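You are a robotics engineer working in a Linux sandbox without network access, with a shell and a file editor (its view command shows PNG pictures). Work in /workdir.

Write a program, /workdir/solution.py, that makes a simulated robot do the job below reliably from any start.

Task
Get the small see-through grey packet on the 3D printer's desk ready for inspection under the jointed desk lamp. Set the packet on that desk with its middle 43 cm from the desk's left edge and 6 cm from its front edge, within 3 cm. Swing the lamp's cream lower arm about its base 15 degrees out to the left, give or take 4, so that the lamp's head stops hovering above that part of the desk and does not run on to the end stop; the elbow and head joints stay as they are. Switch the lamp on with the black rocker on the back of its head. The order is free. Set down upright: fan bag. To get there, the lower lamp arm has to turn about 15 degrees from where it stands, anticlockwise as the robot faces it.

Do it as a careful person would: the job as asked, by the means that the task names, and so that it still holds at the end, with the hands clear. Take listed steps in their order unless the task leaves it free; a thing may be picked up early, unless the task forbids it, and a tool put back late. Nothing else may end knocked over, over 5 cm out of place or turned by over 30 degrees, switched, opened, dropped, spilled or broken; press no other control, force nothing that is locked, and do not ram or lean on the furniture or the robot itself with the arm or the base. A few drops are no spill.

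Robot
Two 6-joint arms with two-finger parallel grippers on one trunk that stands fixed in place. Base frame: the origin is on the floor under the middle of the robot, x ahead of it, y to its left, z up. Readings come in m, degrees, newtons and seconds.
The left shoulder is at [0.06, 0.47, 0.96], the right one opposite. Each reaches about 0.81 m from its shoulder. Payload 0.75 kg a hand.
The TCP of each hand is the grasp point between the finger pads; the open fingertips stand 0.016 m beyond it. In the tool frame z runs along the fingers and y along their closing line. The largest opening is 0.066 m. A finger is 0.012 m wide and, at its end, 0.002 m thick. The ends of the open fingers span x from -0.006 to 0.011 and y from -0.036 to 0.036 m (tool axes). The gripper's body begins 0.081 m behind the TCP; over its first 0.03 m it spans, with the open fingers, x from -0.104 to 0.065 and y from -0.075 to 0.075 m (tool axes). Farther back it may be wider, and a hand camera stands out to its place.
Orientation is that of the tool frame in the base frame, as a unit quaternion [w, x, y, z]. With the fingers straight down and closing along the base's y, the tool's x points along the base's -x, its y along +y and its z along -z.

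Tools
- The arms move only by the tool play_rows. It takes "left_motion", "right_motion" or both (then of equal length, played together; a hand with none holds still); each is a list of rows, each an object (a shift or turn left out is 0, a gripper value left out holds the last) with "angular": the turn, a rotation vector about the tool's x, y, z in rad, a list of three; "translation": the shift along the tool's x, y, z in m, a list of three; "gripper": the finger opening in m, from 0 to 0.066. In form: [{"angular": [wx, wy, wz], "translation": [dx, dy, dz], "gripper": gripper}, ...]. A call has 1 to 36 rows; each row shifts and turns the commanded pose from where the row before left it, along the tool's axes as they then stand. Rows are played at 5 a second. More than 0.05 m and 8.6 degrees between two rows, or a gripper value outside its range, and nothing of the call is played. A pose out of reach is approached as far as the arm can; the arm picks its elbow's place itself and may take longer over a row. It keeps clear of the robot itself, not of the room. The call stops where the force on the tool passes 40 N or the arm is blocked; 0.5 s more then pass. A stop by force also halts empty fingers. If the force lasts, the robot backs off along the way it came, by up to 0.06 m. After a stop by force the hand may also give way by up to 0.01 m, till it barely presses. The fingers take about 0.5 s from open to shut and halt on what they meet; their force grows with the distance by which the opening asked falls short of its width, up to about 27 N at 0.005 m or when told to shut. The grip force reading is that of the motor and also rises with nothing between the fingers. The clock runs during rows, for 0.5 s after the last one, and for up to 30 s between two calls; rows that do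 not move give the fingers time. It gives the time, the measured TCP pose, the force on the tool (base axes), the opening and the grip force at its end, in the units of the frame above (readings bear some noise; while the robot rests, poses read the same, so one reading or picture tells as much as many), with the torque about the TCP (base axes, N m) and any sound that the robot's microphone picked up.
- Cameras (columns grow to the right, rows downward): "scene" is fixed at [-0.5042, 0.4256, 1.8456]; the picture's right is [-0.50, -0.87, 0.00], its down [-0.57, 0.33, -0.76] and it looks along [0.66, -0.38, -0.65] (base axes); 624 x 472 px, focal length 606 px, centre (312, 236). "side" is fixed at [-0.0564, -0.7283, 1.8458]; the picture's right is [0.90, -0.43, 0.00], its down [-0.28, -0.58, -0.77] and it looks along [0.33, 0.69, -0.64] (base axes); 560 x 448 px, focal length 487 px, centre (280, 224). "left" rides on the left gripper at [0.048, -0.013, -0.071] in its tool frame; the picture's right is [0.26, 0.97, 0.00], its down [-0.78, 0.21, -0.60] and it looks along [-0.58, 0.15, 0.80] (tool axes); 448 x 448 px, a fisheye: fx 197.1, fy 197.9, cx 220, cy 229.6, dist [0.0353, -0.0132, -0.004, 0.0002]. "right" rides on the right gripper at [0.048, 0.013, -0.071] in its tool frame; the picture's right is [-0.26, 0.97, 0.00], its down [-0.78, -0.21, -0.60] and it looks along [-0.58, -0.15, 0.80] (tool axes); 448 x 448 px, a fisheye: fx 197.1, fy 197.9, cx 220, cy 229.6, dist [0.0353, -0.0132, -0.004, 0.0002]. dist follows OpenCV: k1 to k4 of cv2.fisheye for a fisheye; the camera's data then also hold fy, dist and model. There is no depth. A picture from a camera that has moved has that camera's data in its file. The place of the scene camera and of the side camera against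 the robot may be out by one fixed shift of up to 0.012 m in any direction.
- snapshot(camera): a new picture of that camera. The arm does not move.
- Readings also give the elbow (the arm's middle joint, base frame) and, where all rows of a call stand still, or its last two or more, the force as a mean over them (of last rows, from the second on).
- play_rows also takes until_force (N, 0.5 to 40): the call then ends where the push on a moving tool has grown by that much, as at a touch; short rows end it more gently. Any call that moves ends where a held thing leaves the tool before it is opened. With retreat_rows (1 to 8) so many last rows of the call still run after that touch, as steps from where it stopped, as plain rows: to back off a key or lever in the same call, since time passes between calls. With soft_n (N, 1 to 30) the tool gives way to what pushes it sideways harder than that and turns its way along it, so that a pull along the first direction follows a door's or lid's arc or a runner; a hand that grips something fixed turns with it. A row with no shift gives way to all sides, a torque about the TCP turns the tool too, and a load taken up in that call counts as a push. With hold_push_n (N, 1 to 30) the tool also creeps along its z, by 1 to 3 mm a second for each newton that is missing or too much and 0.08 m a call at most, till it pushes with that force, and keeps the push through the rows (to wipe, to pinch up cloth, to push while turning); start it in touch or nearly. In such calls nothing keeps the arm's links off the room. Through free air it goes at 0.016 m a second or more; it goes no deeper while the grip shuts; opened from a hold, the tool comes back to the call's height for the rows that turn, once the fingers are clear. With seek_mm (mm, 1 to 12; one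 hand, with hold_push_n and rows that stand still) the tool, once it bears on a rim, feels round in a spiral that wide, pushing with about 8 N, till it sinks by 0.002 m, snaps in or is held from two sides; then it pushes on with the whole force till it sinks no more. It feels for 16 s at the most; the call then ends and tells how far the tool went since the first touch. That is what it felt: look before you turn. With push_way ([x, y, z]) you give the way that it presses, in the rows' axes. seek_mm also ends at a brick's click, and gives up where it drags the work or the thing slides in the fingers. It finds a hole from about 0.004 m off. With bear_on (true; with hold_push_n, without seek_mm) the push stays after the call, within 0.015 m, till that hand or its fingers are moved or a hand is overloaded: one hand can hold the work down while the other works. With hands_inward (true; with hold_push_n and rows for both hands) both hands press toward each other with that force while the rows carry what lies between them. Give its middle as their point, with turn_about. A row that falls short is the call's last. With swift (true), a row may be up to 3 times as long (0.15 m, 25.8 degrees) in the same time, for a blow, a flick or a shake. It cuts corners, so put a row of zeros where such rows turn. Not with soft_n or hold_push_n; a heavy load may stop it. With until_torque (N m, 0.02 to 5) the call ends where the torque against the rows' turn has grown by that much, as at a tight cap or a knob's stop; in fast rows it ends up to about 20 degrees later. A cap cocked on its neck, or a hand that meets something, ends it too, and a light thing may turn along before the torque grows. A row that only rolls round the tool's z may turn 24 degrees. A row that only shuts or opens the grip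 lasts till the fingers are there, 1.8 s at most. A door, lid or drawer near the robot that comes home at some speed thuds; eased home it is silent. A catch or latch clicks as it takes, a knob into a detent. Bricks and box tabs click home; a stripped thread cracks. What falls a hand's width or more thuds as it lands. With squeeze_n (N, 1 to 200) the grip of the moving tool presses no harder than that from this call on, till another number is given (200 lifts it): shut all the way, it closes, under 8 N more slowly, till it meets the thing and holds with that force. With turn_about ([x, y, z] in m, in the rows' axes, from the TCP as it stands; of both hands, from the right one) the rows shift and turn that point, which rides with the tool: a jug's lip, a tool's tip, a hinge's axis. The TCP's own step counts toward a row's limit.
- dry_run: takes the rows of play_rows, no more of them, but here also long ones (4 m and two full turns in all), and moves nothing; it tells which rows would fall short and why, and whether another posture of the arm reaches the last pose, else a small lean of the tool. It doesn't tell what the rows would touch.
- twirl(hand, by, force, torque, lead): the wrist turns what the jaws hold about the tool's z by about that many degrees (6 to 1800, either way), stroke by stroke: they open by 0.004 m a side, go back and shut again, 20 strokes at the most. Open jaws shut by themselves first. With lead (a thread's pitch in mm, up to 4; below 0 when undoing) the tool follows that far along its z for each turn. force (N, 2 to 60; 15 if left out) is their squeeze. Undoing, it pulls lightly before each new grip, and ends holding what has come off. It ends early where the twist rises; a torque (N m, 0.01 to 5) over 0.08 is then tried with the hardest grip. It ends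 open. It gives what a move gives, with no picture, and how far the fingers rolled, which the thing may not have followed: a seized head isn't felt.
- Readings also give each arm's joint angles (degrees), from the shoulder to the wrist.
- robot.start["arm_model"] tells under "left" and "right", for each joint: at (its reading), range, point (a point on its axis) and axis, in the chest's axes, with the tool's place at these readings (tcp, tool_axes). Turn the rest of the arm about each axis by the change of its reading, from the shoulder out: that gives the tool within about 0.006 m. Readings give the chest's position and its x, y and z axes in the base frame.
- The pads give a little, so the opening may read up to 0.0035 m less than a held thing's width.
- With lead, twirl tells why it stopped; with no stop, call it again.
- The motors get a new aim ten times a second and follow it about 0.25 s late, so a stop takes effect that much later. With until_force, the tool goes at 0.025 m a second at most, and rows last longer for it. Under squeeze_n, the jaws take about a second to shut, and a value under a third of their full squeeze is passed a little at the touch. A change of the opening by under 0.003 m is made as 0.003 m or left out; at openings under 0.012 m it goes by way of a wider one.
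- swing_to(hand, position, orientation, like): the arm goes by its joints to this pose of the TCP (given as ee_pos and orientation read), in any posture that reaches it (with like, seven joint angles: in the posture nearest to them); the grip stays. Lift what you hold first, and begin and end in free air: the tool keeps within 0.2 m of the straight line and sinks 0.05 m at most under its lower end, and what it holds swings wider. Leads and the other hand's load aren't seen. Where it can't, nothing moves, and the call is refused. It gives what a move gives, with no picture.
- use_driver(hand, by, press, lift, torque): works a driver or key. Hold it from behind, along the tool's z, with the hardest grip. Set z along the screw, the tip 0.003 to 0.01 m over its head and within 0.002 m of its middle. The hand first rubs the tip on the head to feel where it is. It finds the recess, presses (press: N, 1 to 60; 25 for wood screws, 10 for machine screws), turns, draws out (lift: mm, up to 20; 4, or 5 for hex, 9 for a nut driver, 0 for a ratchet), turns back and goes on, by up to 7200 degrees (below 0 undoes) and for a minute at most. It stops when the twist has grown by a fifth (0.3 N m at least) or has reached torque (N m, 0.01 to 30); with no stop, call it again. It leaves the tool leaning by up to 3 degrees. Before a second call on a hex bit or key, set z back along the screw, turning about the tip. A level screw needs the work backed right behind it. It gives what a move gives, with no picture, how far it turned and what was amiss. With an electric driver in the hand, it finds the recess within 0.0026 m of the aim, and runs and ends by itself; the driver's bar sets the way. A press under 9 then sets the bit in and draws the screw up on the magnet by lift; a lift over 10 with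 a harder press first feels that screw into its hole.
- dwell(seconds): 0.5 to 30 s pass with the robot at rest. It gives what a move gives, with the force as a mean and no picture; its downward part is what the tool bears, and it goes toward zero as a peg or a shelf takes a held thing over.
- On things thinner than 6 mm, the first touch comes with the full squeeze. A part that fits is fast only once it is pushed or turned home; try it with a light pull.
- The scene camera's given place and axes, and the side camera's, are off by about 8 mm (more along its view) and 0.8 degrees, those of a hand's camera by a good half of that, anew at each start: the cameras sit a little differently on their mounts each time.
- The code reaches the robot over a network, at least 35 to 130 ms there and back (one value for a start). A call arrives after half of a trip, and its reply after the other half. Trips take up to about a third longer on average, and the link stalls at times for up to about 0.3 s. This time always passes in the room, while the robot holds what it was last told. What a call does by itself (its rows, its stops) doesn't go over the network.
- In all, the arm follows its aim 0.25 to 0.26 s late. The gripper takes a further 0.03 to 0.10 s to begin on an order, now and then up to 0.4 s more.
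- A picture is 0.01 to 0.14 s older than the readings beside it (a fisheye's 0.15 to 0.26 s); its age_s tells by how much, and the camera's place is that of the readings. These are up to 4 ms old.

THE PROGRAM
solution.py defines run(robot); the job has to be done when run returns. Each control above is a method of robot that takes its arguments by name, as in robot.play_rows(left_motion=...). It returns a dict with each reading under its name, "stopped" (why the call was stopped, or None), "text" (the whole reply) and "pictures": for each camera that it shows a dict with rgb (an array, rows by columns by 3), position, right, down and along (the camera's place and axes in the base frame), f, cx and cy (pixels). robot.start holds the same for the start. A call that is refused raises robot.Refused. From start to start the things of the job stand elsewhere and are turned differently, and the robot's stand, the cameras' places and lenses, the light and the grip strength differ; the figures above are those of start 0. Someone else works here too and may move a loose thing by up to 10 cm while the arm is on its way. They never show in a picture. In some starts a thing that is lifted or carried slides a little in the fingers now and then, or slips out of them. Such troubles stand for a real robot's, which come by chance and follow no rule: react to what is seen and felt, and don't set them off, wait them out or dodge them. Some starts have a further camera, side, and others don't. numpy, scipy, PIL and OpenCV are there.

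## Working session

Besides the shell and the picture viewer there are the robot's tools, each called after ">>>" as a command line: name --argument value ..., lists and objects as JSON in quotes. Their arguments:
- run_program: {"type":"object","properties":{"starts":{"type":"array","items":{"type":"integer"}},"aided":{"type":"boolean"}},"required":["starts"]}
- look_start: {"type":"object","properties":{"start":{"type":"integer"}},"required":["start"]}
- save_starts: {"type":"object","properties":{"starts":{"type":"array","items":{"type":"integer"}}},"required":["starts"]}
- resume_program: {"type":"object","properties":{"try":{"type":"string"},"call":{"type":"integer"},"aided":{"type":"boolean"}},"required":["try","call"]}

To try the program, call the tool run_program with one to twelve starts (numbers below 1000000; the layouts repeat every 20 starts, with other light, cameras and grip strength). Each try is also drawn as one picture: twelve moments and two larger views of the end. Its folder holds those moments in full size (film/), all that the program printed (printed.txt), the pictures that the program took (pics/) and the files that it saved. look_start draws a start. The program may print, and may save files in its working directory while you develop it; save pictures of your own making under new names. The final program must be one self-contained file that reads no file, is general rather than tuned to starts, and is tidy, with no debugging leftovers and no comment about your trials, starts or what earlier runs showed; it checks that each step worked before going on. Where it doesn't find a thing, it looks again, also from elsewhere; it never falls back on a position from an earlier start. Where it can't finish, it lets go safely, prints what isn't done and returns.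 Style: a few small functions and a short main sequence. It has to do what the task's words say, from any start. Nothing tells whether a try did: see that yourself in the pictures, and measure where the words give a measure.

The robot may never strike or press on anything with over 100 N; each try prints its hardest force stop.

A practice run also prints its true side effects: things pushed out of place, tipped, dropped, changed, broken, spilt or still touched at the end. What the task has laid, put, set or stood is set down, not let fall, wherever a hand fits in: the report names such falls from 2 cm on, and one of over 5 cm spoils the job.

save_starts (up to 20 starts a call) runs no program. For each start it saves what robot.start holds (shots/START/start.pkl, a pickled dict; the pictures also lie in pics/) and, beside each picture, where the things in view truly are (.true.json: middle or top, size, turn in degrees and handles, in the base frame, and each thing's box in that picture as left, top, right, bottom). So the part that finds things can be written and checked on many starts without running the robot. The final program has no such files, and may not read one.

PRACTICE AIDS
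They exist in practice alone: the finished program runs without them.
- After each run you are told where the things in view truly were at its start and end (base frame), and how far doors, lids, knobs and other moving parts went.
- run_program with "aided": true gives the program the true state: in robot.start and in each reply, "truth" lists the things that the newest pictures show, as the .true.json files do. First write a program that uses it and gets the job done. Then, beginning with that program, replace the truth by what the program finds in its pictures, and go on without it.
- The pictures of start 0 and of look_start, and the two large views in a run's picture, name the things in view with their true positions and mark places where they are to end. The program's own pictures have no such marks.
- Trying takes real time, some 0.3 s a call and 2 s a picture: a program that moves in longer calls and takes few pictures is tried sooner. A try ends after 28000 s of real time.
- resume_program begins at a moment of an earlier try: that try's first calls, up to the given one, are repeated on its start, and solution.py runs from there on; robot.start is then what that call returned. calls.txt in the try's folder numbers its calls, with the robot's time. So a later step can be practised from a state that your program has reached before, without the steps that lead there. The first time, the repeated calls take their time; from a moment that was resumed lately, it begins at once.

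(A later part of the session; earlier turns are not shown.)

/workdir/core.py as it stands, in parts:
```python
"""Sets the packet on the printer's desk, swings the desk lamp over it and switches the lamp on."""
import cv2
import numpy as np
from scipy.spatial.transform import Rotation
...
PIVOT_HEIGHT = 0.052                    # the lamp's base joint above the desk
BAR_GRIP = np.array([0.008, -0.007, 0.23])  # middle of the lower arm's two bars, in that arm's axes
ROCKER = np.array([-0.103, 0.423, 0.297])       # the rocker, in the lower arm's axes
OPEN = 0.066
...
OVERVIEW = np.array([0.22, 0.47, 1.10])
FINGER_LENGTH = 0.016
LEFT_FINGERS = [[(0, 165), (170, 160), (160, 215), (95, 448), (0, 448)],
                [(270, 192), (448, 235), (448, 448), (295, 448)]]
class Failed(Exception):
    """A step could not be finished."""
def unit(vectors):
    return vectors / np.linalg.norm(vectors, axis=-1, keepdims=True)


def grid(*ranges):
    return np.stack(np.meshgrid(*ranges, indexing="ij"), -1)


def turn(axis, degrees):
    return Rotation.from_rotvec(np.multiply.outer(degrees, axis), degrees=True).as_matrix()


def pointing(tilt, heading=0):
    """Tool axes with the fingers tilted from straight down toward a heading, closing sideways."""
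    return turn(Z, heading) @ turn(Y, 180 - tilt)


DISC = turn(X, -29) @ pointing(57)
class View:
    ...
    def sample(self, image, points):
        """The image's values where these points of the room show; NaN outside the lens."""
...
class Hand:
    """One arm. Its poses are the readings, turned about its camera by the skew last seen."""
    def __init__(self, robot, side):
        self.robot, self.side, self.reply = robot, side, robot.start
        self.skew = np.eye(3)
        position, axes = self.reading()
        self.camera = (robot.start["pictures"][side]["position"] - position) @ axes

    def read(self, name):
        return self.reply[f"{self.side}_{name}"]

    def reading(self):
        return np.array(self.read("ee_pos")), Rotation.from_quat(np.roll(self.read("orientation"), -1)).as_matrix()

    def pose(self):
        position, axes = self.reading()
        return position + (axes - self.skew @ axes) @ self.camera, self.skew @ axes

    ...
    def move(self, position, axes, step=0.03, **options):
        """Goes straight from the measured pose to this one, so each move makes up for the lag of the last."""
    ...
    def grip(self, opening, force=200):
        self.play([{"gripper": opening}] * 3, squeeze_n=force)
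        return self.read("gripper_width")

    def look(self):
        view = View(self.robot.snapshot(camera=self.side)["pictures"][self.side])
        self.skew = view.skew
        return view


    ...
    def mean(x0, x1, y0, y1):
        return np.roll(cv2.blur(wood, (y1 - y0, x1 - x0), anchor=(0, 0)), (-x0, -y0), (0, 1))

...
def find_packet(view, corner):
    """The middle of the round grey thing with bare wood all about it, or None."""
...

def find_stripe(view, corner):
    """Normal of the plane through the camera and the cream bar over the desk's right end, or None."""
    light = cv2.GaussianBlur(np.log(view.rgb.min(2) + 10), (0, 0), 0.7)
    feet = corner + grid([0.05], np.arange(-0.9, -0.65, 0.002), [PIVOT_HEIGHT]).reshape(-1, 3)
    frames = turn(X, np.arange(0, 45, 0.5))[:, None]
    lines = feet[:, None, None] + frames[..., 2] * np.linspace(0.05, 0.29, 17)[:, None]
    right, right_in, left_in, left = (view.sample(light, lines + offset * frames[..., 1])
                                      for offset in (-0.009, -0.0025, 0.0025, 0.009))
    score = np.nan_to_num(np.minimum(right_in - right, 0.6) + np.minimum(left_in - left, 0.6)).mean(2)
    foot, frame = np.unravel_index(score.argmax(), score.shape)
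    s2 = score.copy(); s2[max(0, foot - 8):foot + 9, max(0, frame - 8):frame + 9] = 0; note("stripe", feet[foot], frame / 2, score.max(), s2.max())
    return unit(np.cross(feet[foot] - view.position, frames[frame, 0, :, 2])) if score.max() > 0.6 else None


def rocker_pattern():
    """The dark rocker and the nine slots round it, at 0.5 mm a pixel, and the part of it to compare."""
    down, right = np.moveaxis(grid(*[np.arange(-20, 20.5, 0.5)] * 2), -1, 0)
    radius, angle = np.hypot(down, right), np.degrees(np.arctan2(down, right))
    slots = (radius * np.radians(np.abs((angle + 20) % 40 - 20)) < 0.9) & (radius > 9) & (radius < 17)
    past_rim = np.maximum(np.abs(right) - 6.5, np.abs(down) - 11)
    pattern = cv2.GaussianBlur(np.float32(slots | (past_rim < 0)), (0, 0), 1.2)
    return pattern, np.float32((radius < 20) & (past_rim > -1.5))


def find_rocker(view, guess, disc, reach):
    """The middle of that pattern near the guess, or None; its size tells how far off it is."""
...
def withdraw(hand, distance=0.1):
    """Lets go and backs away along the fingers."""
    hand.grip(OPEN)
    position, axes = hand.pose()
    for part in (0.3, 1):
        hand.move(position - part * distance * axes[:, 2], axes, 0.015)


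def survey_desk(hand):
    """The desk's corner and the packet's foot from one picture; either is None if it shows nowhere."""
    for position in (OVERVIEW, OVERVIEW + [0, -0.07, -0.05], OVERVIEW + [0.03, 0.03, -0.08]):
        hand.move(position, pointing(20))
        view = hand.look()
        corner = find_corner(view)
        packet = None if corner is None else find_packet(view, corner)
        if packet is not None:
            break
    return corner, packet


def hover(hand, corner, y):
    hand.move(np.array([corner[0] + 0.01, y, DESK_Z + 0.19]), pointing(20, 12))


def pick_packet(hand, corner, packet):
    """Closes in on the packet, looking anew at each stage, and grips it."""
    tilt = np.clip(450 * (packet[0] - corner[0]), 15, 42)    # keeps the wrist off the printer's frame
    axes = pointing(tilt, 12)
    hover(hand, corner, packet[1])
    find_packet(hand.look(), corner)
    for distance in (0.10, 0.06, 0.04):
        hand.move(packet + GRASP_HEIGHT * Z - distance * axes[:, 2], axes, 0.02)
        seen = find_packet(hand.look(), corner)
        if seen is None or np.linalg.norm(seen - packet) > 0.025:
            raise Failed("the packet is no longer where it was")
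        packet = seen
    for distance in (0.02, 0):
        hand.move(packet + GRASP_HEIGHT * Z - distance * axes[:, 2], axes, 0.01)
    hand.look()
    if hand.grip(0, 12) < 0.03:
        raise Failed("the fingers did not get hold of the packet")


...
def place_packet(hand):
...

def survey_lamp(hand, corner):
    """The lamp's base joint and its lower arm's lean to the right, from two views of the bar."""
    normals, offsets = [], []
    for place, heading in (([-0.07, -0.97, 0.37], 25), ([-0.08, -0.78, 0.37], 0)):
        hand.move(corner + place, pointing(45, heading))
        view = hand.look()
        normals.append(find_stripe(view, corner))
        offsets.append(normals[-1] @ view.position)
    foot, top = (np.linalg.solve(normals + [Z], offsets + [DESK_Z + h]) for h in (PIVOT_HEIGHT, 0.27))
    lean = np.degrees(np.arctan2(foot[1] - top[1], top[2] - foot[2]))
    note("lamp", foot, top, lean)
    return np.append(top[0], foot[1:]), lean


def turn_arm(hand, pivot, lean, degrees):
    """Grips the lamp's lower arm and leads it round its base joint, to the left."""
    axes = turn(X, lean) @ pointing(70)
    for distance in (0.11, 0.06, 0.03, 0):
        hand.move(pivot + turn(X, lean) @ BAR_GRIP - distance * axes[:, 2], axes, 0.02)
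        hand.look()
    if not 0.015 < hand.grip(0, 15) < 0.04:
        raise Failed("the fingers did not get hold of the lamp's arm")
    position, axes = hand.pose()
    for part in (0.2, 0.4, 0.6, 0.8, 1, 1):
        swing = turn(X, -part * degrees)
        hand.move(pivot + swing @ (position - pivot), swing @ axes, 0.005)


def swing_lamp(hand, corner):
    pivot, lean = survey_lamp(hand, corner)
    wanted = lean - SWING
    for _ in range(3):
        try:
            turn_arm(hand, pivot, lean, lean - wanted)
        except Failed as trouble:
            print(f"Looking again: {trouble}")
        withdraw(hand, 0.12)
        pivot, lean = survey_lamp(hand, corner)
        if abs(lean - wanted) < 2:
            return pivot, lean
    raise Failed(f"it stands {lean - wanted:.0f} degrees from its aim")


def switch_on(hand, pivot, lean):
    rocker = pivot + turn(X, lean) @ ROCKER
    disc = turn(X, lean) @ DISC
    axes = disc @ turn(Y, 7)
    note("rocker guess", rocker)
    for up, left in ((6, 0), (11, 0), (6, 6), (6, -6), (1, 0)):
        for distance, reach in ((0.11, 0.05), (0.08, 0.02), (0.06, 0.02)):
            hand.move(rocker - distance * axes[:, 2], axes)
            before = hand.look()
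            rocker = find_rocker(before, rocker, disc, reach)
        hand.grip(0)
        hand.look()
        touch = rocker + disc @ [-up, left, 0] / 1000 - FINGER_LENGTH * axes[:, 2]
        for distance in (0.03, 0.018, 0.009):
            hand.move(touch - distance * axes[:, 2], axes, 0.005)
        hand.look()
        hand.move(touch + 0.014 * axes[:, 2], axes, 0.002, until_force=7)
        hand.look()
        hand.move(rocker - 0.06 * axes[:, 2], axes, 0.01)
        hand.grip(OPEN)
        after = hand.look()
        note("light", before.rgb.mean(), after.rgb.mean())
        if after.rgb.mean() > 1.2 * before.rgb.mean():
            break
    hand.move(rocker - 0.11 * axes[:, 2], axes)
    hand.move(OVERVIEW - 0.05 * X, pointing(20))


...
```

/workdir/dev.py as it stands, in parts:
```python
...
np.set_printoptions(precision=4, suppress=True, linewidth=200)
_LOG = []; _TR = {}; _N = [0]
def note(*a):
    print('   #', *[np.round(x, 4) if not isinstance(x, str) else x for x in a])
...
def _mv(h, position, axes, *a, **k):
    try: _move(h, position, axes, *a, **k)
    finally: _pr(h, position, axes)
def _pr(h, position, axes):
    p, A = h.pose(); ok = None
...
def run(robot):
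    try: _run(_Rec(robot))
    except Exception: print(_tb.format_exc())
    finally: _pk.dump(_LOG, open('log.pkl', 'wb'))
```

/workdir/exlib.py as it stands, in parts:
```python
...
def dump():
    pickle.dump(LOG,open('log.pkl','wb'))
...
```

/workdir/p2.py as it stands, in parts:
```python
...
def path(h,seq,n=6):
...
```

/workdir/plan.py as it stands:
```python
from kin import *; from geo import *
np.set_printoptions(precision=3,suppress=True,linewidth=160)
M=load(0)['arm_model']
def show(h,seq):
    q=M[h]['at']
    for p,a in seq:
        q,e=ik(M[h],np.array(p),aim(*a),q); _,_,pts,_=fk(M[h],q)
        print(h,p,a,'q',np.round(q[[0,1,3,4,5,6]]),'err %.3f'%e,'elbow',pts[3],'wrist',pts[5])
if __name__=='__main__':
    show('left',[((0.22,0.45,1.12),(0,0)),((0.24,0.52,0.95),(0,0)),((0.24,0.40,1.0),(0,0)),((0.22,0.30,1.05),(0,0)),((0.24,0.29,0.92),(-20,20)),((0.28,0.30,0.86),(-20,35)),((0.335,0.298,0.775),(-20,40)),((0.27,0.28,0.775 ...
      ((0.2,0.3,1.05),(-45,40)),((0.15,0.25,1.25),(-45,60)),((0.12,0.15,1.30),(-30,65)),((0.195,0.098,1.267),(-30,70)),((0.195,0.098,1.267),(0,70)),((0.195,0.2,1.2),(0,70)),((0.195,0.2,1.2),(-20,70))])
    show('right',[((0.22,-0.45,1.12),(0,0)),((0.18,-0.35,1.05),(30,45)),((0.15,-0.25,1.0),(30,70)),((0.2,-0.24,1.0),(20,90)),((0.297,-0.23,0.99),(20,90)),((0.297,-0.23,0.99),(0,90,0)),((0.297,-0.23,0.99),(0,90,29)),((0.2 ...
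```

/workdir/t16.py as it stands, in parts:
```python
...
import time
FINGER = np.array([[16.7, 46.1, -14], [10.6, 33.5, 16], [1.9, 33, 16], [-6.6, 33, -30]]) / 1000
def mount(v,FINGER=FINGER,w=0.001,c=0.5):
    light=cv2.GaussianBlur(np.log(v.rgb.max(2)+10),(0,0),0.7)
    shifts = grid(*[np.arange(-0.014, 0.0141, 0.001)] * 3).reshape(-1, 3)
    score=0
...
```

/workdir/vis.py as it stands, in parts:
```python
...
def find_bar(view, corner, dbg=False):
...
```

```bash
cd /workdir; cat > t17.py <<'E'
from p2 import *
from core import turn,pointing,X,BAR_GRIP
for sh in ([0,0,0],[0.05,0.05,0],[0,0.05,0]):
    piv=np.array([0.297,-0.128,0.802])+sh; seq=[]
    def v(lean,side,tilt=50,d=0.16):
        A=turn(X,lean)@pointing(tilt,side); return (piv+turn(X,lean)@BAR_GRIP-d*A[:,2],A,f'{lean} {side} {tilt}')
    seq=[v(20,25),v(29,30),v(29,-10),v(29,15),v(29,-20),v(29,0,70,0.11),v(29,0,70,0),v(14,0,70,0),v(14,0,70,0.12),v(14,30),v(14,-10),v(14,15),v(14,-20)]
    path('right',seq); print()
path('left',[((0.22,0.47,1.10),pointing(t,h),f'{t} {h}') for t,h in ((5,0),(10,40),(35,20),(35,-20),(10,-40),(20,0))])
E
python3 t17.py
```

```text
[[-175.0, 175.0], [-104.0, 70.0], [2.0, 178.0], [-175.0, 175.0], [-105.0, 126.0], [-175.0, 175.0]]
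right 20 25 50 [ 0.194 -0.297  1.095] q [ 94. -60. 144. -53.  65.  87.] worst 0.000 q5 60.0 99.0 elbow [ 0.076 -0.699  1.162] wrist [ 0.055 -0.402  1.193]
right 29 30 50 [ 0.199 -0.349  1.06 ] q [128. -86. 158. -67.  91.  98.] worst 0.000 q5 38.0 91.0 elbow [ 0.242 -0.702  1.041] wrist [ 0.066 -0.478  1.135]
right 29 -10 50 [ 0.184 -0.277  1.1  ] q [100. -39. 130. -51.  86. 125.] worst 0.000 q5 71.0 86.0 elbow [ 0.084 -0.612  1.23 ] wrist [ 0.034 -0.316  1.225]
right 29 15 50 [ 0.187 -0.323  1.074] q [113. -64. 150. -61.  83. 113.] worst 0.000 q5 82.0 84.0 elbow [ 0.155 -0.696  1.143] wrist [ 0.039 -0.42   1.168]
right 29 -20 50 [ 0.19  -0.259  1.11 ] q [ 94. -31. 121. -46.  88. 127.] worst 0.000 q5 81.0 88.0 elbow [ 0.067 -0.575  1.247] wrist [ 0.046 -0.275  1.248]
right 29 0 70 [ 0.202 -0.264  1.033] q [105. -25. 148. -73.  84. 154.] worst 0.000 q5 84.0 87.0 elbow [ 0.078 -0.539  1.257] wrist [ 0.014 -0.297  1.093]
right 29 0 70 [ 0.305 -0.246  1.   ] q [ 73. -15. 148. -95.  59. 161.] worst 0.000 q5 59.0 80.0 elbow [ 0.055 -0.488  1.265] wrist [ 0.117 -0.279  1.06 ]
right 14 0 70 [ 0.305 -0.19   1.023] q [ 78.  -6. 132. -83.  65. 136.] worst 0.000 q5 60.0 65.0 elbow [ 0.065 -0.445  1.265] wrist [ 0.117 -0.207  1.09 ]
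right 14 0 70 [ 0.192 -0.2    1.063] q [102. -13. 130. -69.  87. 133.] worst 0.000 q5 68.0 87.0 elbow [ 0.062 -0.478  1.266] wrist [ 0.005 -0.217  1.13 ]
right 14 30 50 [ 0.199 -0.275  1.108] q [ 86. -54. 138. -47.  59.  73.] worst 0.000 q5 59.0 83.0 elbow [ 0.045 -0.678  1.184] wrist [ 0.066 -0.38   1.215]
right 14 -10 50 [ 0.184 -0.195  1.128] q [ 96. -17. 108. -49.  92. 111.] worst 0.000 q5 67.0 92.0 elbow [ 0.063 -0.499  1.265] wrist [ 0.034 -0.2    1.26 ]
right 14 15 50 [ 0.187 -0.246  1.116] q [ 98. -39. 129. -53.  76.  96.] worst 0.000 q5 76.0 89.0 elbow [ 0.08  -0.613  1.23 ] wrist [ 0.039 -0.316  1.231]
right 14 -20 50 [ 0.19  -0.175  1.133] q [ 93.  -8.  97. -46.  98. 115.] worst 0.000 q5 79.0 98.0 elbow [ 0.059 -0.455  1.265] wrist [ 0.046 -0.155  1.271]

right 20 25 50 [ 0.244 -0.247  1.095] q [ 69. -46. 139. -46.  40.  76.] worst 0.000 q5 40.0 99.0 elbow [-0.002 -0.631  1.212] wrist [ 0.105 -0.352  1.193]
right 29 30 50 [ 0.249 -0.299  1.06 ] q [ 37. -60. 155.  23.  18.   2.] worst 0.000 q5 18.0 36.0 elbow [-0.124 -0.606  1.163] wrist [ 0.116 -0.428  1.135]
right 29 -10 50 [ 0.234 -0.227  1.1  ] q [ 83. -29. 124. -50.  70. 118.] worst 0.000 q5 25.0 70.0 elbow [ 0.049 -0.563  1.251] wrist [ 0.084 -0.266  1.225]
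right 29 15 50 [ 0.237 -0.273  1.074] q [ 74. -51. 146. -55.  45.  99.] worst 0.000 q5 45.0 67.0 elbow [ 0.006 -0.657  1.196] wrist [ 0.089 -0.37   1.168]
right 29 -20 50 [ 0.24  -0.209  1.11 ] q [ 82. -21. 114. -46.  77. 120.] worst 0.000 q5 52.0 77.0 elbow [ 0.052 -0.522  1.261] wrist [ 0.096 -0.225  1.248]
right 29 0 70 [ 0.252 -0.214  1.033] q [ 89. -15. 141. -81.  71. 152.] worst 0.000 q5 71.0 75.0 elbow [ 0.06  -0.492  1.265] wrist [ 0.064 -0.247  1.093]
right 29 0 70 [ 0.355 -0.196  1.   ] q [  66.   -3.  136. -100.   53.  161.] worst 0.000 q5 53.0 68.0 elbow [ 0.078 -0.43   1.263] wrist [ 0.167 -0.229  1.06 ]
right 14 0 70 [ 0.355 -0.14   1.023] q [ 71.   4. 119. -86.  60. 133.] worst 0.000 q5 54.0 60.0 elbow [ 0.086 -0.394  1.255] wrist [ 0.167 -0.157  1.09 ]
right 14 0 70 [ 0.242 -0.15   1.063] q [ 91.  -5. 121. -74.  78. 129.] worst 0.000 q5 62.0 78.0 elbow [ 0.059 -0.435  1.264] wrist [ 0.055 -0.167  1.13 ]
right 14 30 50 [ 0.249 -0.225  1.108] q [ 68. -40. 133. -40.  41.  63.] worst 0.000 q5 41.0 72.0 elbow [ 0.004 -0.608  1.227] wrist [ 0.116 -0.33   1.215]
right 14 -10 50 [ 0.234 -0.145  1.128] q [ 86.  -7.  98. -49.  85. 105.] worst 0.000 q5 49.0 85.0 elbow [ 0.062 -0.449  1.265] wrist [ 0.084 -0.15   1.26 ]
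right 14 15 50 [ 0.237 -0.196  1.116] q [ 82. -29. 123. -51.  61.  89.] worst 0.000 q5 61.0 81.0 elbow [ 0.047 -0.562  1.251] wrist [ 0.089 -0.266  1.231]
right 14 -20 50 [ 0.24  -0.125  1.133] q [ 84.   1.  86. -47.  93. 108.] worst 0.000 q5 67.0 93.0 elbow [ 0.067 -0.403  1.258] wrist [ 0.096 -0.105  1.271]

right 20 25 50 [ 0.194 -0.247  1.095] q [ 92. -48. 140. -57.  59.  94.] worst 0.000 q5 59.0 99.0 elbow [ 0.067 -0.651  1.206] wrist [ 0.055 -0.352  1.193]
right 29 30 50 [ 0.199 -0.299  1.06 ] q [ 81. -69. 157. -54.  43.  88.] worst 0.000 q5 43.0 57.0 elbow [ 0.021 -0.725  1.125] wrist [ 0.066 -0.428  1.135]
right 29 -10 50 [ 0.184 -0.227  1.1  ] q [ 97. -29. 124. -51.  81. 127.] worst 0.000 q5 57.0 81.0 elbow [ 0.072 -0.562  1.251] wrist [ 0.034 -0.266  1.225]
right 29 15 50 [ 0.187 -0.273  1.074] q [102. -51. 146. -62.  69. 116.] worst 0.000 q5 69.0 79.0 elbow [ 0.101 -0.662  1.194] wrist [ 0.039 -0.37   1.168]
right 29 -20 50 [ 0.19  -0.209  1.11 ] q [ 93. -22. 114. -46.  86. 128.] worst 0.000 q5 71.0 86.0 elbow [ 0.063 -0.525  1.261] wrist [ 0.046 -0.225  1.248]
right 29 0 70 [ 0.202 -0.214  1.033] q [102. -15. 140. -75.  81. 155.] worst 0.000 q5 81.0 84.0 elbow [ 0.064 -0.487  1.265] wrist [ 0.014 -0.247  1.093]
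right 29 0 70 [ 0.305 -0.196  1.   ] q [ 77.  -6. 139. -93.  61. 161.] worst 0.000 q5 61.0 78.0 elbow [ 0.067 -0.442  1.265] wrist [ 0.117 -0.229  1.06 ]
right 14 0 70 [ 0.305 -0.14   1.023] q [ 80.   2. 122. -82.  67. 134.] worst 0.000 q5 62.0 67.0 elbow [ 0.073 -0.401  1.258] wrist [ 0.117 -0.157  1.09 ]
right 14 0 70 [ 0.192 -0.15   1.063] q [100.  -4. 120. -70.  86. 131.] worst 0.000 q5 70.0 86.0 elbow [ 0.053 -0.431  1.263] wrist [ 0.005 -0.167  1.13 ]
right 14 30 50 [ 0.199 -0.225  1.108] q [ 87. -43. 134. -51.  55.  80.] worst 0.000 q5 55.0 81.0 elbow [ 0.053 -0.63   1.221] wrist [ 0.066 -0.33   1.215]
right 14 -10 50 [ 0.184 -0.145  1.128] q [ 95.  -7.  98. -49.  91. 111.] worst 0.000 q5 63.0 91.0 elbow [ 0.058 -0.449  1.265] wrist [ 0.034 -0.15   1.26 ]
right 14 15 50 [ 0.187 -0.196  1.116] q [ 96. -29. 123. -54.  72.  98.] worst 0.000 q5 72.0 88.0 elbow [ 0.07  -0.563  1.251] wrist [ 0.039 -0.266  1.231]
right 14 -20 50 [ 0.19  -0.125  1.133] q [ 92.   1.  87. -46.  99. 113.] worst 0.000 q5 76.0 99.0 elbow [ 0.058 -0.405  1.259] wrist [ 0.046 -0.105  1.271]

left 5 0 [0.22 0.47 1.1 ] q [ -0. -40. 116.   0.  99.  -0.] worst 0.000 q5 99.0 107.0 elbow [-0.089  0.47   1.227] wrist [0.203 0.47  1.299]
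left 10 40 [0.22 0.47 1.1 ] q [  9. -42. 118.  -8.  98.  48.] worst 0.000 q5 97.0 98.0 elbow [-0.093  0.496  1.223] wrist [0.193 0.448 1.297]
left 35 20 [0.22 0.47 1.1 ] q [ 37. -57. 130. -29.  87.  53.] worst 0.000 q5 87.0 95.0 elbow [-0.116  0.602  1.172] wrist [0.112 0.431 1.264]
left 35 -20 [0.22 0.47 1.1 ] q [-37. -57. 130.  29.  87. -53.] worst 0.000 q5 76.0 87.0 elbow [-0.116  0.338  1.172] wrist [0.112 0.509 1.264]
left 10 -40 [0.22 0.47 1.1 ] q [ -9. -42. 118.   8.  98. -48.] worst 0.000 q5 88.0 98.0 elbow [-0.093  0.444  1.223] wrist [0.194 0.492 1.297]
left 20 0 [0.22 0.47 1.1 ] q [ -0. -51. 123.   0.  88.  -0.] worst 0.000 q5 88.0 96.0 elbow [-0.134  0.47   1.196] wrist [0.152 0.47  1.288]
```

View /workdir/start0/pics/000_scene.png

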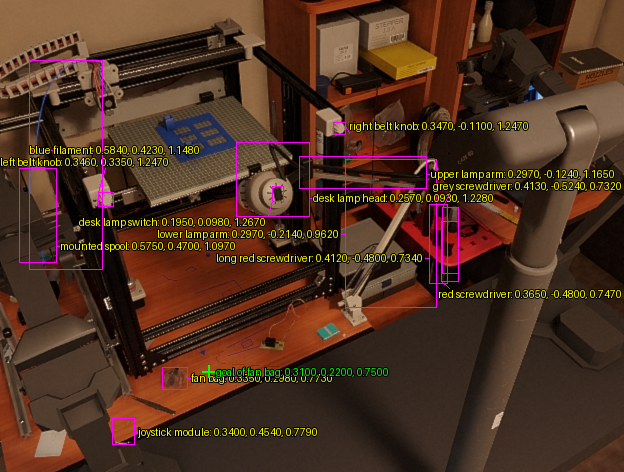

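```bash
cd /workdir; cp core.py core_v1.py; python3 - <<'E'
s=open('core.py').read()
def rep(a,b):
    global s
    assert s.count(a)==1,(a,s.count(a)); s=s.replace(a,b)
rep('''FINGER_LENGTH = 0.016
''','''FINGER = np.array([[16.7, 46.1, -14], [10.6, 33.5, 16], [1.9, 33, 16], [-6.6, 33, -30]]) / 1000
FINGERTIP = np.array([0.006, 0, 0.016])
LAMP_AREA = np.array([0.05, -0.78, PIVOT_HEIGHT])
''')
rep('''        self.skew = np.eye(3)
        position, axes = self.reading()
''','''        self.skew, self.mount = np.eye(3), np.zeros(3)
        self.home = OVERVIEW * [1, 1 if side == "left" else -1, 1]
        position, axes = self.reading()
''')
rep('''        self.skew = view.skew
        return view
''','''        view.position += self.reading()[1] @ self.mount
        self.skew = view.skew
        return view

    def calibrate(self):
        """Measures how far the camera sits off its given place: only the fingers stay dark in every view."""
        brightest = self.robot.start["pictures"][self.side]["rgb"].max(2)
        for tilt, heading in ((5, 30), (35, 20), (35, -20), (5, -30), (20, 0)):
            self.move(self.home, pointing(tilt, heading))
            view = self.look()
            brightest = np.maximum(brightest, view.rgb.max(2))
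        self.mount = find_mount(view, brightest, *self.pose())
        self.camera = self.camera + self.mount


def find_mount(view, image, position, axes):
    """The shift of the camera, in tool axes, that lays the open fingers' outline on the dark shapes."""
    light = cv2.GaussianBlur(np.log(image + 10), (0, 0), 0.7)
    shifts = grid(*[np.arange(-0.015, 0.0151, 0.001)] * 3).reshape(-1, 3)
    score = 0
    for side in (1, -1):
        corners = position + FINGER * [1, side, 1] @ axes.T
        edges = np.linspace(corners[:-1], corners[1:], 9)
        outward = side * 0.001 * unit(np.cross(edges - view.position, np.diff(corners, axis=0)))
        points = edges - (shifts @ axes.T)[:, None, None]
        score += (view.sample(light, points + outward) - view.sample(light, points - outward)).clip(-0.5, 0.5).mean((1, 2))
    mount = shifts[score > score.max() - 0.05].mean(0)
    note("mount", mount * 1000, score.max(), score[np.linalg.norm(shifts - mount, axis=1) > 0.006].max())
    return mount if score.max() > 0.6 else np.zeros(3)
''')
a=s.index('def find_stripe'); b=s.index('def rocker_pattern')
s=s[:a]+'''def find_bar(view, pivot):
    """Normal of the plane through the camera and the cream bar that rises near this point, or None."""
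    light = cv2.GaussianBlur(np.log(view.rgb.min(2) + 10), (0, 0), 0.7)
    feet = pivot + np.outer(np.arange(-0.12, 0.12, 0.002), Y)[:, None]
    ways = turn(X, np.arange(0, 45, 0.5)) @ Z
    lines = feet[:, :, None] + ways[:, None] * np.linspace(0.05, 0.29, 17)[:, None]
    normals = unit(np.cross(ways, feet - view.position))
    right, right_in, left_in, left = (view.sample(light, lines + offset * normals[:, :, None])
                                      for offset in (-0.0095, -0.002, 0.002, 0.0095))
    contrast = 2 * np.minimum(right_in - right, left_in - left)
    bright = 2 * (np.minimum(right_in, left_in) - np.percentile(light, 99) + 0.8)
    score = np.nan_to_num(contrast.clip(0, 1) * bright.clip(0, 1)).mean(2)
    normal = unit(normals[score > 0.9 * score.max()].mean(0))
    note("bar", np.degrees(np.arctan2(normal[2], normal[1])), np.degrees(np.arcsin(normal[0])), score.max(), score[normals @ normal < 0.99].max())
    return normal if score.max() > 0.45 else None


'''+s[b:]
rep('''    hover(hand, corner, packet[1])
    find_packet(hand.look(), corner)
''','''    hover(hand, corner, packet[1])
''')
rep('''    hand.look()
    if hand.grip(0, 12)''','''    if hand.grip(0, 12)''')
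a=s.index('def survey_lamp'); b=s.index('def turn_arm')
s=s[:a]+'''def survey_lamp(hand, pivot, lean):
    """The lamp's base joint and its lower arm's lean to the right, from three views that agree."""
    depth, planes = pivot[0], []
    for heading in (5, 20, -10, 15, -5, 10, -15):
        axes = turn(X, lean) @ pointing(50, heading)
        hand.move(pivot + turn(X, lean) @ BAR_GRIP - 0.16 * axes[:, 2], axes)
        view = hand.look()
        normal = find_bar(view, pivot)
        if normal is None:
            continue
        planes = planes[-2:] + [np.append(normal, normal @ view.position)]
        leans = [np.degrees(np.arctan2(plane[2], plane[1])) for plane in planes]
        rows = np.array(planes + [np.append(Z, pivot[2] + 0.18), 0.1 * np.append(X, depth)])
        middle, lean = np.linalg.lstsq(rows[:, :3], rows[:, 3], rcond=None)[0], np.mean(leans)
        pivot = np.array([depth, middle[1] + 0.18 * np.tan(np.radians(lean)), pivot[2]])
        if len(planes) == 3 and np.ptp(leans) < 3 and abs(middle[0] - depth) < 0.04:
            note("lamp", np.append(middle[0], pivot[1:]), lean)
            return np.append(middle[0], pivot[1:]), lean
    raise Failed("the lamp's lower arm was not found")


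'''+s[b:]
rep('''axes, 0.02)
        hand.look()
    if not 0.015''','''axes, 0.02)
        if distance > 0.05:
            hand.look()
    if not 0.015''')
rep('''    pivot, lean = survey_lamp(hand, corner)
    wanted''','''    pivot, lean = survey_lamp(hand, corner + LAMP_AREA, 20)
    wanted''')
rep('''        pivot, lean = survey_lamp(hand, corner)
        if abs(lean - wanted) < 2:
            return pivot, lean
    raise Failed(f"it stands {lean - wanted:.0f} degrees from its aim")''','''        pivot, lean = survey_lamp(hand, pivot, wanted)
        if abs(lean - wanted) < 2:
            return pivot, lean
    raise Failed(f"the lamp's lower arm stands {lean - wanted:.0f} degrees from its aim")''')
a=s.index('def switch_on')
s=s[:a]+'''def face_rocker(hand, rocker, disc):
    """Closes in on the back of the lamp's head; gives the rocker's middle and the last view."""
    axes = disc @ turn(Y, 7)
    for aside in (0, 0.025, -0.025):
        seen = rocker
        for distance, reach in ((0.11, 0.05), (0.08, 0.02), (0.06, 0.02)):
            hand.move(seen + axes @ [0, aside, -distance], axes)
            view = hand.look()
            seen, aside = find_rocker(view, seen, disc, reach), 0
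            if seen is None:
                break
        else:
            return seen, view
    raise Failed("the rocker was not found")


def switch_on(hand, pivot, lean):
    """Presses the rocker's upper half with the shut fingertips until the lamp lights the desk."""
    rocker = pivot + turn(X, lean) @ ROCKER
    disc = turn(X, lean) @ DISC
    note("rocker guess", rocker)
    for up, left in ((6, 0), (9, 0), (6, 4), (6, -4), (3, 0)):
        rocker, before = face_rocker(hand, rocker, disc)
        start, axes = hand.pose()
        hand.grip(0)
        touch = rocker + disc @ [-up, left, 0] / 1000 - axes @ FINGERTIP
        for distance in (0.03, 0.018, 0.01):
            hand.move(touch - distance * axes[:, 2], axes, 0.005)
        hand.move(touch + 0.014 * axes[:, 2], axes, 0.002, until_force=7)
        hand.look()
        hand.move(start, axes, 0.01)
        hand.grip(OPEN)
        after = hand.look()
        note("light", before.rgb.mean(), after.rgb.mean())
        if after.rgb.mean() > 1.3 * before.rgb.mean():
            return hand.move(start - 0.05 * axes[:, 2], axes)
    raise Failed("the lamp stays dark")


def run(robot):
    left, right = Hand(robot, "left"), Hand(robot, "right")
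    to_do = ["set the packet at its place", "swing the lamp's lower arm", "switch the lamp on"]
    try:
        left.calibrate()
        corner = place_packet(left)
        left.move(left.home - 0.05 * X, pointing(20))
        to_do.pop(0)
        right.calibrate()
        pivot, lean = swing_lamp(right, corner)
        right.move(right.home, pointing(20))
        to_do.pop(0)
        switch_on(left, pivot, lean)
        to_do.pop(0)
        left.move(left.home - 0.05 * X, pointing(20))
    except Failed as trouble:
        print(f"Stopped, as {trouble}. Not done: {'; '.join(to_do) or 'park the hands'}.")
        for hand in (left, right):
            with contextlib.suppress(Failed):
                withdraw(hand, 0.05)
'''
rep('import cv2\n','import contextlib\n\nimport cv2\n')
open('core.py','w').write(s)
d=open('dev.py').read()
d=d.replace('''    finally: _pk.dump(_LOG, open('log.pkl', 'wb'))''','''    finally:
        _pk.dump(_LOG, open('log.pkl', 'wb')); _out.close()''')
d=d.replace('''_LOG = []''','''_out = open('trace.txt', 'w')
import builtins as _b
def print(*a):
    _b.print(*a, file=_out)
    if str(a[0]).startswith(('Looking', 'Stopped', 'Trace')): _b.print(*[str(x)[:400] for x in a])
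_LOG = []''')
open('dev.py','w').write(d)
E
cat core.py dev.py > solution.py; python3 -c "import solution"; rm -f trace.txt
```

```text
(no output)
```

>>> run_program --starts '[10,17,3,6]' --aided true

```text
start 10: the program ran to its end; ended at 122 s after 91 calls; force stops 0; side effects: none; picture: runs/006_start10/film.png
truly, at the start (base frame, m): fan bag middle [0.27, 0.278, 0.773], turned 106.0 degrees; printer desk top [0.313, 0.15, 0.75], turned -90.0 degrees; lower lamp arm middle [0.297, -0.214, 0.962], turned to 8.0 degrees (shut -12.0, open 25.0); desk lamp switch middle [0.195, 0.098, 1.267], turned to -12.0 degrees (shut -12.0, open 12.0); left belt knob middle [0.346, 0.335, 1.247], turned to 180.0 degrees (shut 0.0, open 270.0); printer power switch middle [0.475, 0.393, 1.152], turned to 12.0 degrees (shut -12.0, open 12.0); mounted spool middle [0.575, 0.47, 1.097], turned to -0.0 degrees (shut 0.0, open 360.0); blue filament middle [0.584, 0.423, 1.148]; remote control middle [0.575, 0.606, 1.194], turned -90.0 degrees; printer menu dial middle [0.599, 0.475, 1.303], turned to 0.0 degrees (shut 0.0, open 300.0); upper lamp arm middle [0.297, -0.124, 1.165], turned to -8.0 degrees (shut -10.0, open 40.0); red screwdriver middle [0.365, -0.48, 0.747], turned -90.0 degrees; right belt knob middle [0.347, -0.11, 1.247], turned to 180.0 degrees (shut 0.0, open 270.0); long red screwdriver middle [0.412, -0.48, 0.734], turned -60.0 degrees; joystick module middle [0.34, 0.454, 0.779], turned -118.0 degrees; desk lamp head middle [0.257, 0.093, 1.228], turned to -0.0 degrees (shut -35.0, open 35.0)
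truly, at the end (base frame, m): fan bag middle [0.321, 0.219, 0.773], turned 104.0 degrees; printer desk top [0.313, 0.15, 0.75], turned -90.0 degrees; lower lamp arm middle [0.297, -0.17, 0.979], turned to -7.0 degrees (shut -12.0, open 25.0); desk lamp switch middle [0.196, 0.212, 1.187], turned to 12.0 degrees (shut -12.0, open 12.0); left belt knob middle [0.346, 0.335, 1.247], turned to 180.0 degrees (shut 0.0, open 270.0); desk lamp head middle [0.257, 0.196, 1.15], turned to -0.4 degrees (shut -35.0, open 35.0); red screwdriver middle [0.365, -0.48, 0.747], turned -90.0 degrees; long red screwdriver middle [0.412, -0.48, 0.734], turned -60.0 degrees; joystick module middle [0.34, 0.454, 0.779], turned -118.0 degrees; tweezers leg middle [0.29, 0.355, 0.755], turned to 4.2 degrees (shut 0.0, open 4.0); grey screwdriver middle [0.413, -0.524, 0.732], turned -30.0 degrees; blank plastic card middle [0.331, 0.556, 0.75], turned -116.0 degrees; black hex driver middle [0.46, -0.48, 0.754], turned 150.0 degrees; right belt knob middle [0.347, -0.11, 1.247], turned to 180.0 degrees (shut 0.0, open 270.0); mounted spool middle [0.575, 0.47, 1.097], turned to -0.0 degrees (shut 0.0, open 360.0); blue filament middle [0.584, 0.423, 1.148]
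truly, parts that move: lower lamp arm turns from -12 (shut) to 25 (open) degrees: 8 at the start, -7 to 8 on the way, -7 at the end; desk lamp switch turns from -12 (shut) to 12 (open) degrees: -12 at the start, -12 to 12 on the way, 12 at the end; left belt knob turns from 0 (shut) to 270 (open) degrees: 180 at the start, 180 to 180 on the way, 180 at the end; printer power switch turns from -12 (shut) to 12 (open) degrees: 12 at the start, 12 to 12 on the way, 12 at the end; mounted spool turns from 0 (shut) to 360 (open) degrees: -0 at the start, -0 to -0 on the way, -0 at the end; printer menu dial turns from 0 (shut) to 300 (open) degrees: 0 at the start, 0 to 0 on the way, 0 at the end; upper lamp arm turns from -10 (shut) to 40 (open) degrees: -8 at the start, -8.7 to -8 on the way, -8.7 at the end; right belt knob turns from 0 (shut) to 270 (open) degrees: 180 at the start, 180 to 180 on the way, 180 at the end

start 17: the program ran to its end; ended at 139 s after 100 calls; force stops 0; side effects: none; picture: runs/006_start17/film.png
truly, at the start (base frame, m): fan bag middle [0.289, 0.347, 0.773], turned 50.0 degrees; printer desk top [0.313, 0.2, 0.75], turned -90.0 degrees; lower lamp arm middle [0.297, -0.164, 0.962], turned to 8.0 degrees (shut -12.0, open 25.0); desk lamp switch middle [0.195, 0.148, 1.267], turned to -12.0 degrees (shut -12.0, open 12.0); left belt knob middle [0.346, 0.385, 1.247], turned to 180.0 degrees (shut 0.0, open 270.0); printer power switch middle [0.475, 0.443, 1.152], turned to 12.0 degrees (shut -12.0, open 12.0); blue filament middle [0.584, 0.473, 1.148]; mounted spool middle [0.575, 0.52, 1.097], turned to -0.0 degrees (shut 0.0, open 360.0); remote control middle [0.575, 0.656, 1.194], turned -90.0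 degrees; desk lamp head middle [0.257, 0.143, 1.228], turned to -0.0 degrees (shut -35.0, open 35.0); printer menu dial middle [0.599, 0.525, 1.303], turned to 0.0 degrees (shut 0.0, open 300.0); red screwdriver middle [0.365, -0.43, 0.747], turned -90.0 degrees; long red screwdriver middle [0.412, -0.43, 0.734], turned -60.0 degrees; grey screwdriver middle [0.413, -0.474, 0.732], turned -30.0 degrees; joystick module middle [0.34, 0.504, 0.779], turned -118.0 degrees; upper lamp arm middle [0.297, -0.074, 1.165], turned to -8.0 degrees (shut -10.0, open 40.0)
truly, at the end (base frame, m): fan bag middle [0.314, 0.267, 0.773], turned 53.0 degrees; printer desk top [0.313, 0.2, 0.75], turned -90.0 degrees; lower lamp arm middle [0.297, -0.122, 0.978], turned to -6.3 degrees (shut -12.0, open 25.0); desk lamp switch middle [0.196, 0.257, 1.192], turned to 12.0 degrees (shut -12.0, open 12.0); desk lamp head middle [0.257, 0.242, 1.155], turned to -0.5 degrees (shut -35.0, open 35.0); left belt knob middle [0.346, 0.385, 1.247], turned to 180.0 degrees (shut 0.0, open 270.0); red screwdriver middle [0.365, -0.43, 0.747], turned -90.0 degrees; long red screwdriver middle [0.412, -0.43, 0.734], turned -60.0 degrees; grey screwdriver middle [0.413, -0.474, 0.732], turned -30.0 degrees; tweezers leg middle [0.29, 0.405, 0.755], turned to 4.2 degrees (shut 0.0, open 4.0); steel tweezers middle [0.297, 0.411, 0.751], turned -141.0 degrees; black hex driver middle [0.46, -0.43, 0.754], turned 150.0 degrees; joystick module middle [0.34, 0.504, 0.779], turned -118.0 degrees; short black lead middle [0.408, -0.535, 0.749], turned -90.0 degrees; black socket driver middle [0.459, -0.518, 0.744], turned -90.0 degrees; mounted spool middle [0.575, 0.52, 1.097], turned to -0.0 degrees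 (shut 0.0, open 360.0)
truly, parts that move: lower lamp arm turns from -12 (shut) to 25 (open) degrees: 8 at the start, -6.3 to 8 on the way, -6.3 at the end; desk lamp switch turns from -12 (shut) to 12 (open) degrees: -12 at the start, -12 to 12 on the way, 12 at the end; left belt knob turns from 0 (shut) to 270 (open) degrees: 180 at the start, 180 to 180 on the way, 180 at the end; printer power switch turns from -12 (shut) to 12 (open) degrees: 12 at the start, 12 to 12 on the way, 12 at the end; mounted spool turns from 0 (shut) to 360 (open) degrees: -0 at the start, -0 to -0 on the way, -0 at the end; desk lamp head turns from -35 (shut) to 35 (open) degrees: -0 at the start, -0.5 to -0 on the way, -0.5 at the end; printer menu dial turns from 0 (shut) to 300 (open) degrees: 0 at the start, 0 to 0 on the way, 0 at the end; upper lamp arm turns from -10 (shut) to 40 (open) degrees: -8 at the start, -8.6 to -8 on the way, -8.6 at the end
Looking again: the packet is no longer where it was

start 3: the program ran to its end; ended at 121 s after 91 calls; force stops 0; side effects: none; picture: runs/006_start3/film.png
truly, at the start (base frame, m): fan bag middle [0.358, 0.345, 0.773], turned -86.0 degrees; printer desk top [0.363, 0.2, 0.75], turned -90.0 degrees; lower lamp arm middle [0.347, -0.164, 0.962], turned to 8.0 degrees (shut -12.0, open 25.0); desk lamp switch middle [0.245, 0.148, 1.267], turned to -12.0 degrees (shut -12.0, open 12.0); left belt knob middle [0.396, 0.385, 1.247], turned to 180.0 degrees (shut 0.0, open 270.0); printer power switch middle [0.525, 0.443, 1.152], turned to 12.0 degrees (shut -12.0, open 12.0); blue filament middle [0.634, 0.473, 1.148]; desk lamp head middle [0.307, 0.143, 1.228], turned to -0.0 degrees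 (shut -35.0, open 35.0); mounted spool middle [0.625, 0.52, 1.097], turned to -0.0 degrees (shut 0.0, open 360.0); remote control middle [0.625, 0.656, 1.194], turned -90.0 degrees; printer menu dial middle [0.649, 0.525, 1.303], turned to 0.0 degrees (shut 0.0, open 300.0); red screwdriver middle [0.415, -0.43, 0.747], turned -90.0 degrees; long red screwdriver middle [0.462, -0.43, 0.734], turned -60.0 degrees; upper lamp arm middle [0.347, -0.074, 1.165], turned to -8.0 degrees (shut -10.0, open 40.0); joystick module middle [0.39, 0.504, 0.779], turned -118.0 degrees; tweezers leg middle [0.34, 0.405, 0.755], turned to 4.2 degrees (shut 0.0, open 4.0)
truly, at the end (base frame, m): fan bag middle [0.359, 0.267, 0.773], turned -84.0 degrees; printer desk top [0.363, 0.2, 0.75], turned -90.0 degrees; lower lamp arm middle [0.347, -0.119, 0.979], turned to -7.1 degrees (shut -12.0, open 25.0); desk lamp switch middle [0.246, 0.262, 1.189], turned to 12.0 degrees (shut -12.0, open 12.0); desk lamp head middle [0.307, 0.247, 1.152], turned to -0.4 degrees (shut -35.0, open 35.0); left belt knob middle [0.396, 0.385, 1.247], turned to 180.0 degrees (shut 0.0, open 270.0); red screwdriver middle [0.415, -0.43, 0.747], turned -90.0 degrees; long red screwdriver middle [0.462, -0.43, 0.734], turned -60.0 degrees; tweezers leg middle [0.34, 0.405, 0.755], turned to 4.2 degrees (shut 0.0, open 4.0); grey screwdriver middle [0.463, -0.474, 0.732], turned -30.0 degrees; joystick module middle [0.39, 0.504, 0.779], turned -118.0 degrees; black hex driver middle [0.51, -0.43, 0.754], turned 150.0 degrees; short black lead middle [0.458, -0.535, 0.749], turned -90.0 degrees; blank plastic card middle [0.381, 0.606, 0.75], turned -116.0 degrees; black socket driver middle [0.509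, -0.518, 0.744], turned -90.0 degrees
truly, parts that move: lower lamp arm turns from -12 (shut) to 25 (open) degrees: 8 at the start, -7.1 to 8 on the way, -7.1 at the end; desk lamp switch turns from -12 (shut) to 12 (open) degrees: -12 at the start, -12 to 12 on the way, 12 at the end; left belt knob turns from 0 (shut) to 270 (open) degrees: 180 at the start, 180 to 180 on the way, 180 at the end; printer power switch turns from -12 (shut) to 12 (open) degrees: 12 at the start, 12 to 12 on the way, 12 at the end; desk lamp head turns from -35 (shut) to 35 (open) degrees: -0 at the start, -0.4 to -0 on the way, -0.4 at the end; mounted spool turns from 0 (shut) to 360 (open) degrees: -0 at the start, -0 to -0 on the way, -0 at the end; printer menu dial turns from 0 (shut) to 300 (open) degrees: 0 at the start, 0 to 0 on the way, 0 at the end; upper lamp arm turns from -10 (shut) to 40 (open) degrees: -8 at the start, -8.4 to -8 on the way, -8.4 at the end

start 6: the program ran to its end; ended at 123 s after 91 calls; force stops 0; side effects: none; picture: runs/006_start6/film.png
truly, at the start (base frame, m): fan bag middle [0.335, 0.338, 0.773], turned 15.0 degrees; printer desk top [0.313, 0.2, 0.75], turned -90.0 degrees; lower lamp arm middle [0.297, -0.164, 0.962], turned to 8.0 degrees (shut -12.0, open 25.0); desk lamp switch middle [0.195, 0.148, 1.267], turned to -12.0 degrees (shut -12.0, open 12.0); left belt knob middle [0.346, 0.385, 1.247], turned to 180.0 degrees (shut 0.0, open 270.0); printer power switch middle [0.475, 0.443, 1.152], turned to 12.0 degrees (shut -12.0, open 12.0); blue filament middle [0.584, 0.473, 1.148]; mounted spool middle [0.575, 0.52, 1.097], turned to -0.0 degrees (shut 0.0, open 360.0); desk lamp head middle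 [0.257, 0.143, 1.228], turned to -0.0 degrees (shut -35.0, open 35.0); remote control middle [0.575, 0.656, 1.194], turned -90.0 degrees; printer ok button middle [0.606, 0.56, 1.284], slid to -0.0 (shut 0.0, open 0.002); red screwdriver middle [0.365, -0.43, 0.747], turned -90.0 degrees; long red screwdriver middle [0.412, -0.43, 0.734], turned -60.0 degrees; grey screwdriver middle [0.413, -0.474, 0.732], turned -30.0 degrees; joystick module middle [0.34, 0.504, 0.779], turned -118.0 degrees; upper lamp arm middle [0.297, -0.074, 1.165], turned to -8.0 degrees (shut -10.0, open 40.0)
truly, at the end (base frame, m): fan bag middle [0.315, 0.271, 0.773], turned 8.0 degrees; printer desk top [0.313, 0.2, 0.75], turned -90.0 degrees; lower lamp arm middle [0.297, -0.121, 0.979], turned to -6.6 degrees (shut -12.0, open 25.0); desk lamp switch middle [0.196, 0.259, 1.19], turned to 12.0 degrees (shut -12.0, open 12.0); desk lamp head middle [0.257, 0.244, 1.153], turned to -0.5 degrees (shut -35.0, open 35.0); left belt knob middle [0.346, 0.385, 1.247], turned to 180.0 degrees (shut 0.0, open 270.0); printer power switch middle [0.475, 0.443, 1.152], turned to 12.0 degrees (shut -12.0, open 12.0); red screwdriver middle [0.365, -0.43, 0.747], turned -90.0 degrees; long red screwdriver middle [0.412, -0.43, 0.734], turned -60.0 degrees; grey screwdriver middle [0.413, -0.474, 0.732], turned -30.0 degrees; tweezers leg middle [0.29, 0.405, 0.755], turned to 4.2 degrees (shut 0.0, open 4.0); steel tweezers middle [0.297, 0.411, 0.751], turned -141.0 degrees; black hex driver middle [0.46, -0.43, 0.754], turned 150.0 degrees; short black lead middle [0.408, -0.535, 0.749], turned -90.0 degrees; joystick module middle [0.34, 0.504, 0.779], turned -118.0 degrees; black socket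 driver middle [0.459, -0.518, 0.744], turned -90.0 degrees
truly, parts that move: lower lamp arm turns from -12 (shut) to 25 (open) degrees: 8 at the start, -6.6 to 8 on the way, -6.6 at the end; desk lamp switch turns from -12 (shut) to 12 (open) degrees: -12 at the start, -12 to 12 on the way, 12 at the end; left belt knob turns from 0 (shut) to 270 (open) degrees: 180 at the start, 180 to 180 on the way, 180 at the end; printer power switch turns from -12 (shut) to 12 (open) degrees: 12 at the start, 12 to 12 on the way, 12 at the end; mounted spool turns from 0 (shut) to 360 (open) degrees: -0 at the start, -0 to -0 on the way, -0 at the end; desk lamp head turns from -35 (shut) to 35 (open) degrees: -0 at the start, -0.5 to -0 on the way, -0.5 at the end; printer ok button slides from 0 (shut) to 2 (open) mm: -0 at the start, -0 to -0 on the way, -0 at the end; upper lamp arm turns from -10 (shut) to 40 (open) degrees: -8 at the start, -8.7 to -8 on the way, -8.7 at the end
```

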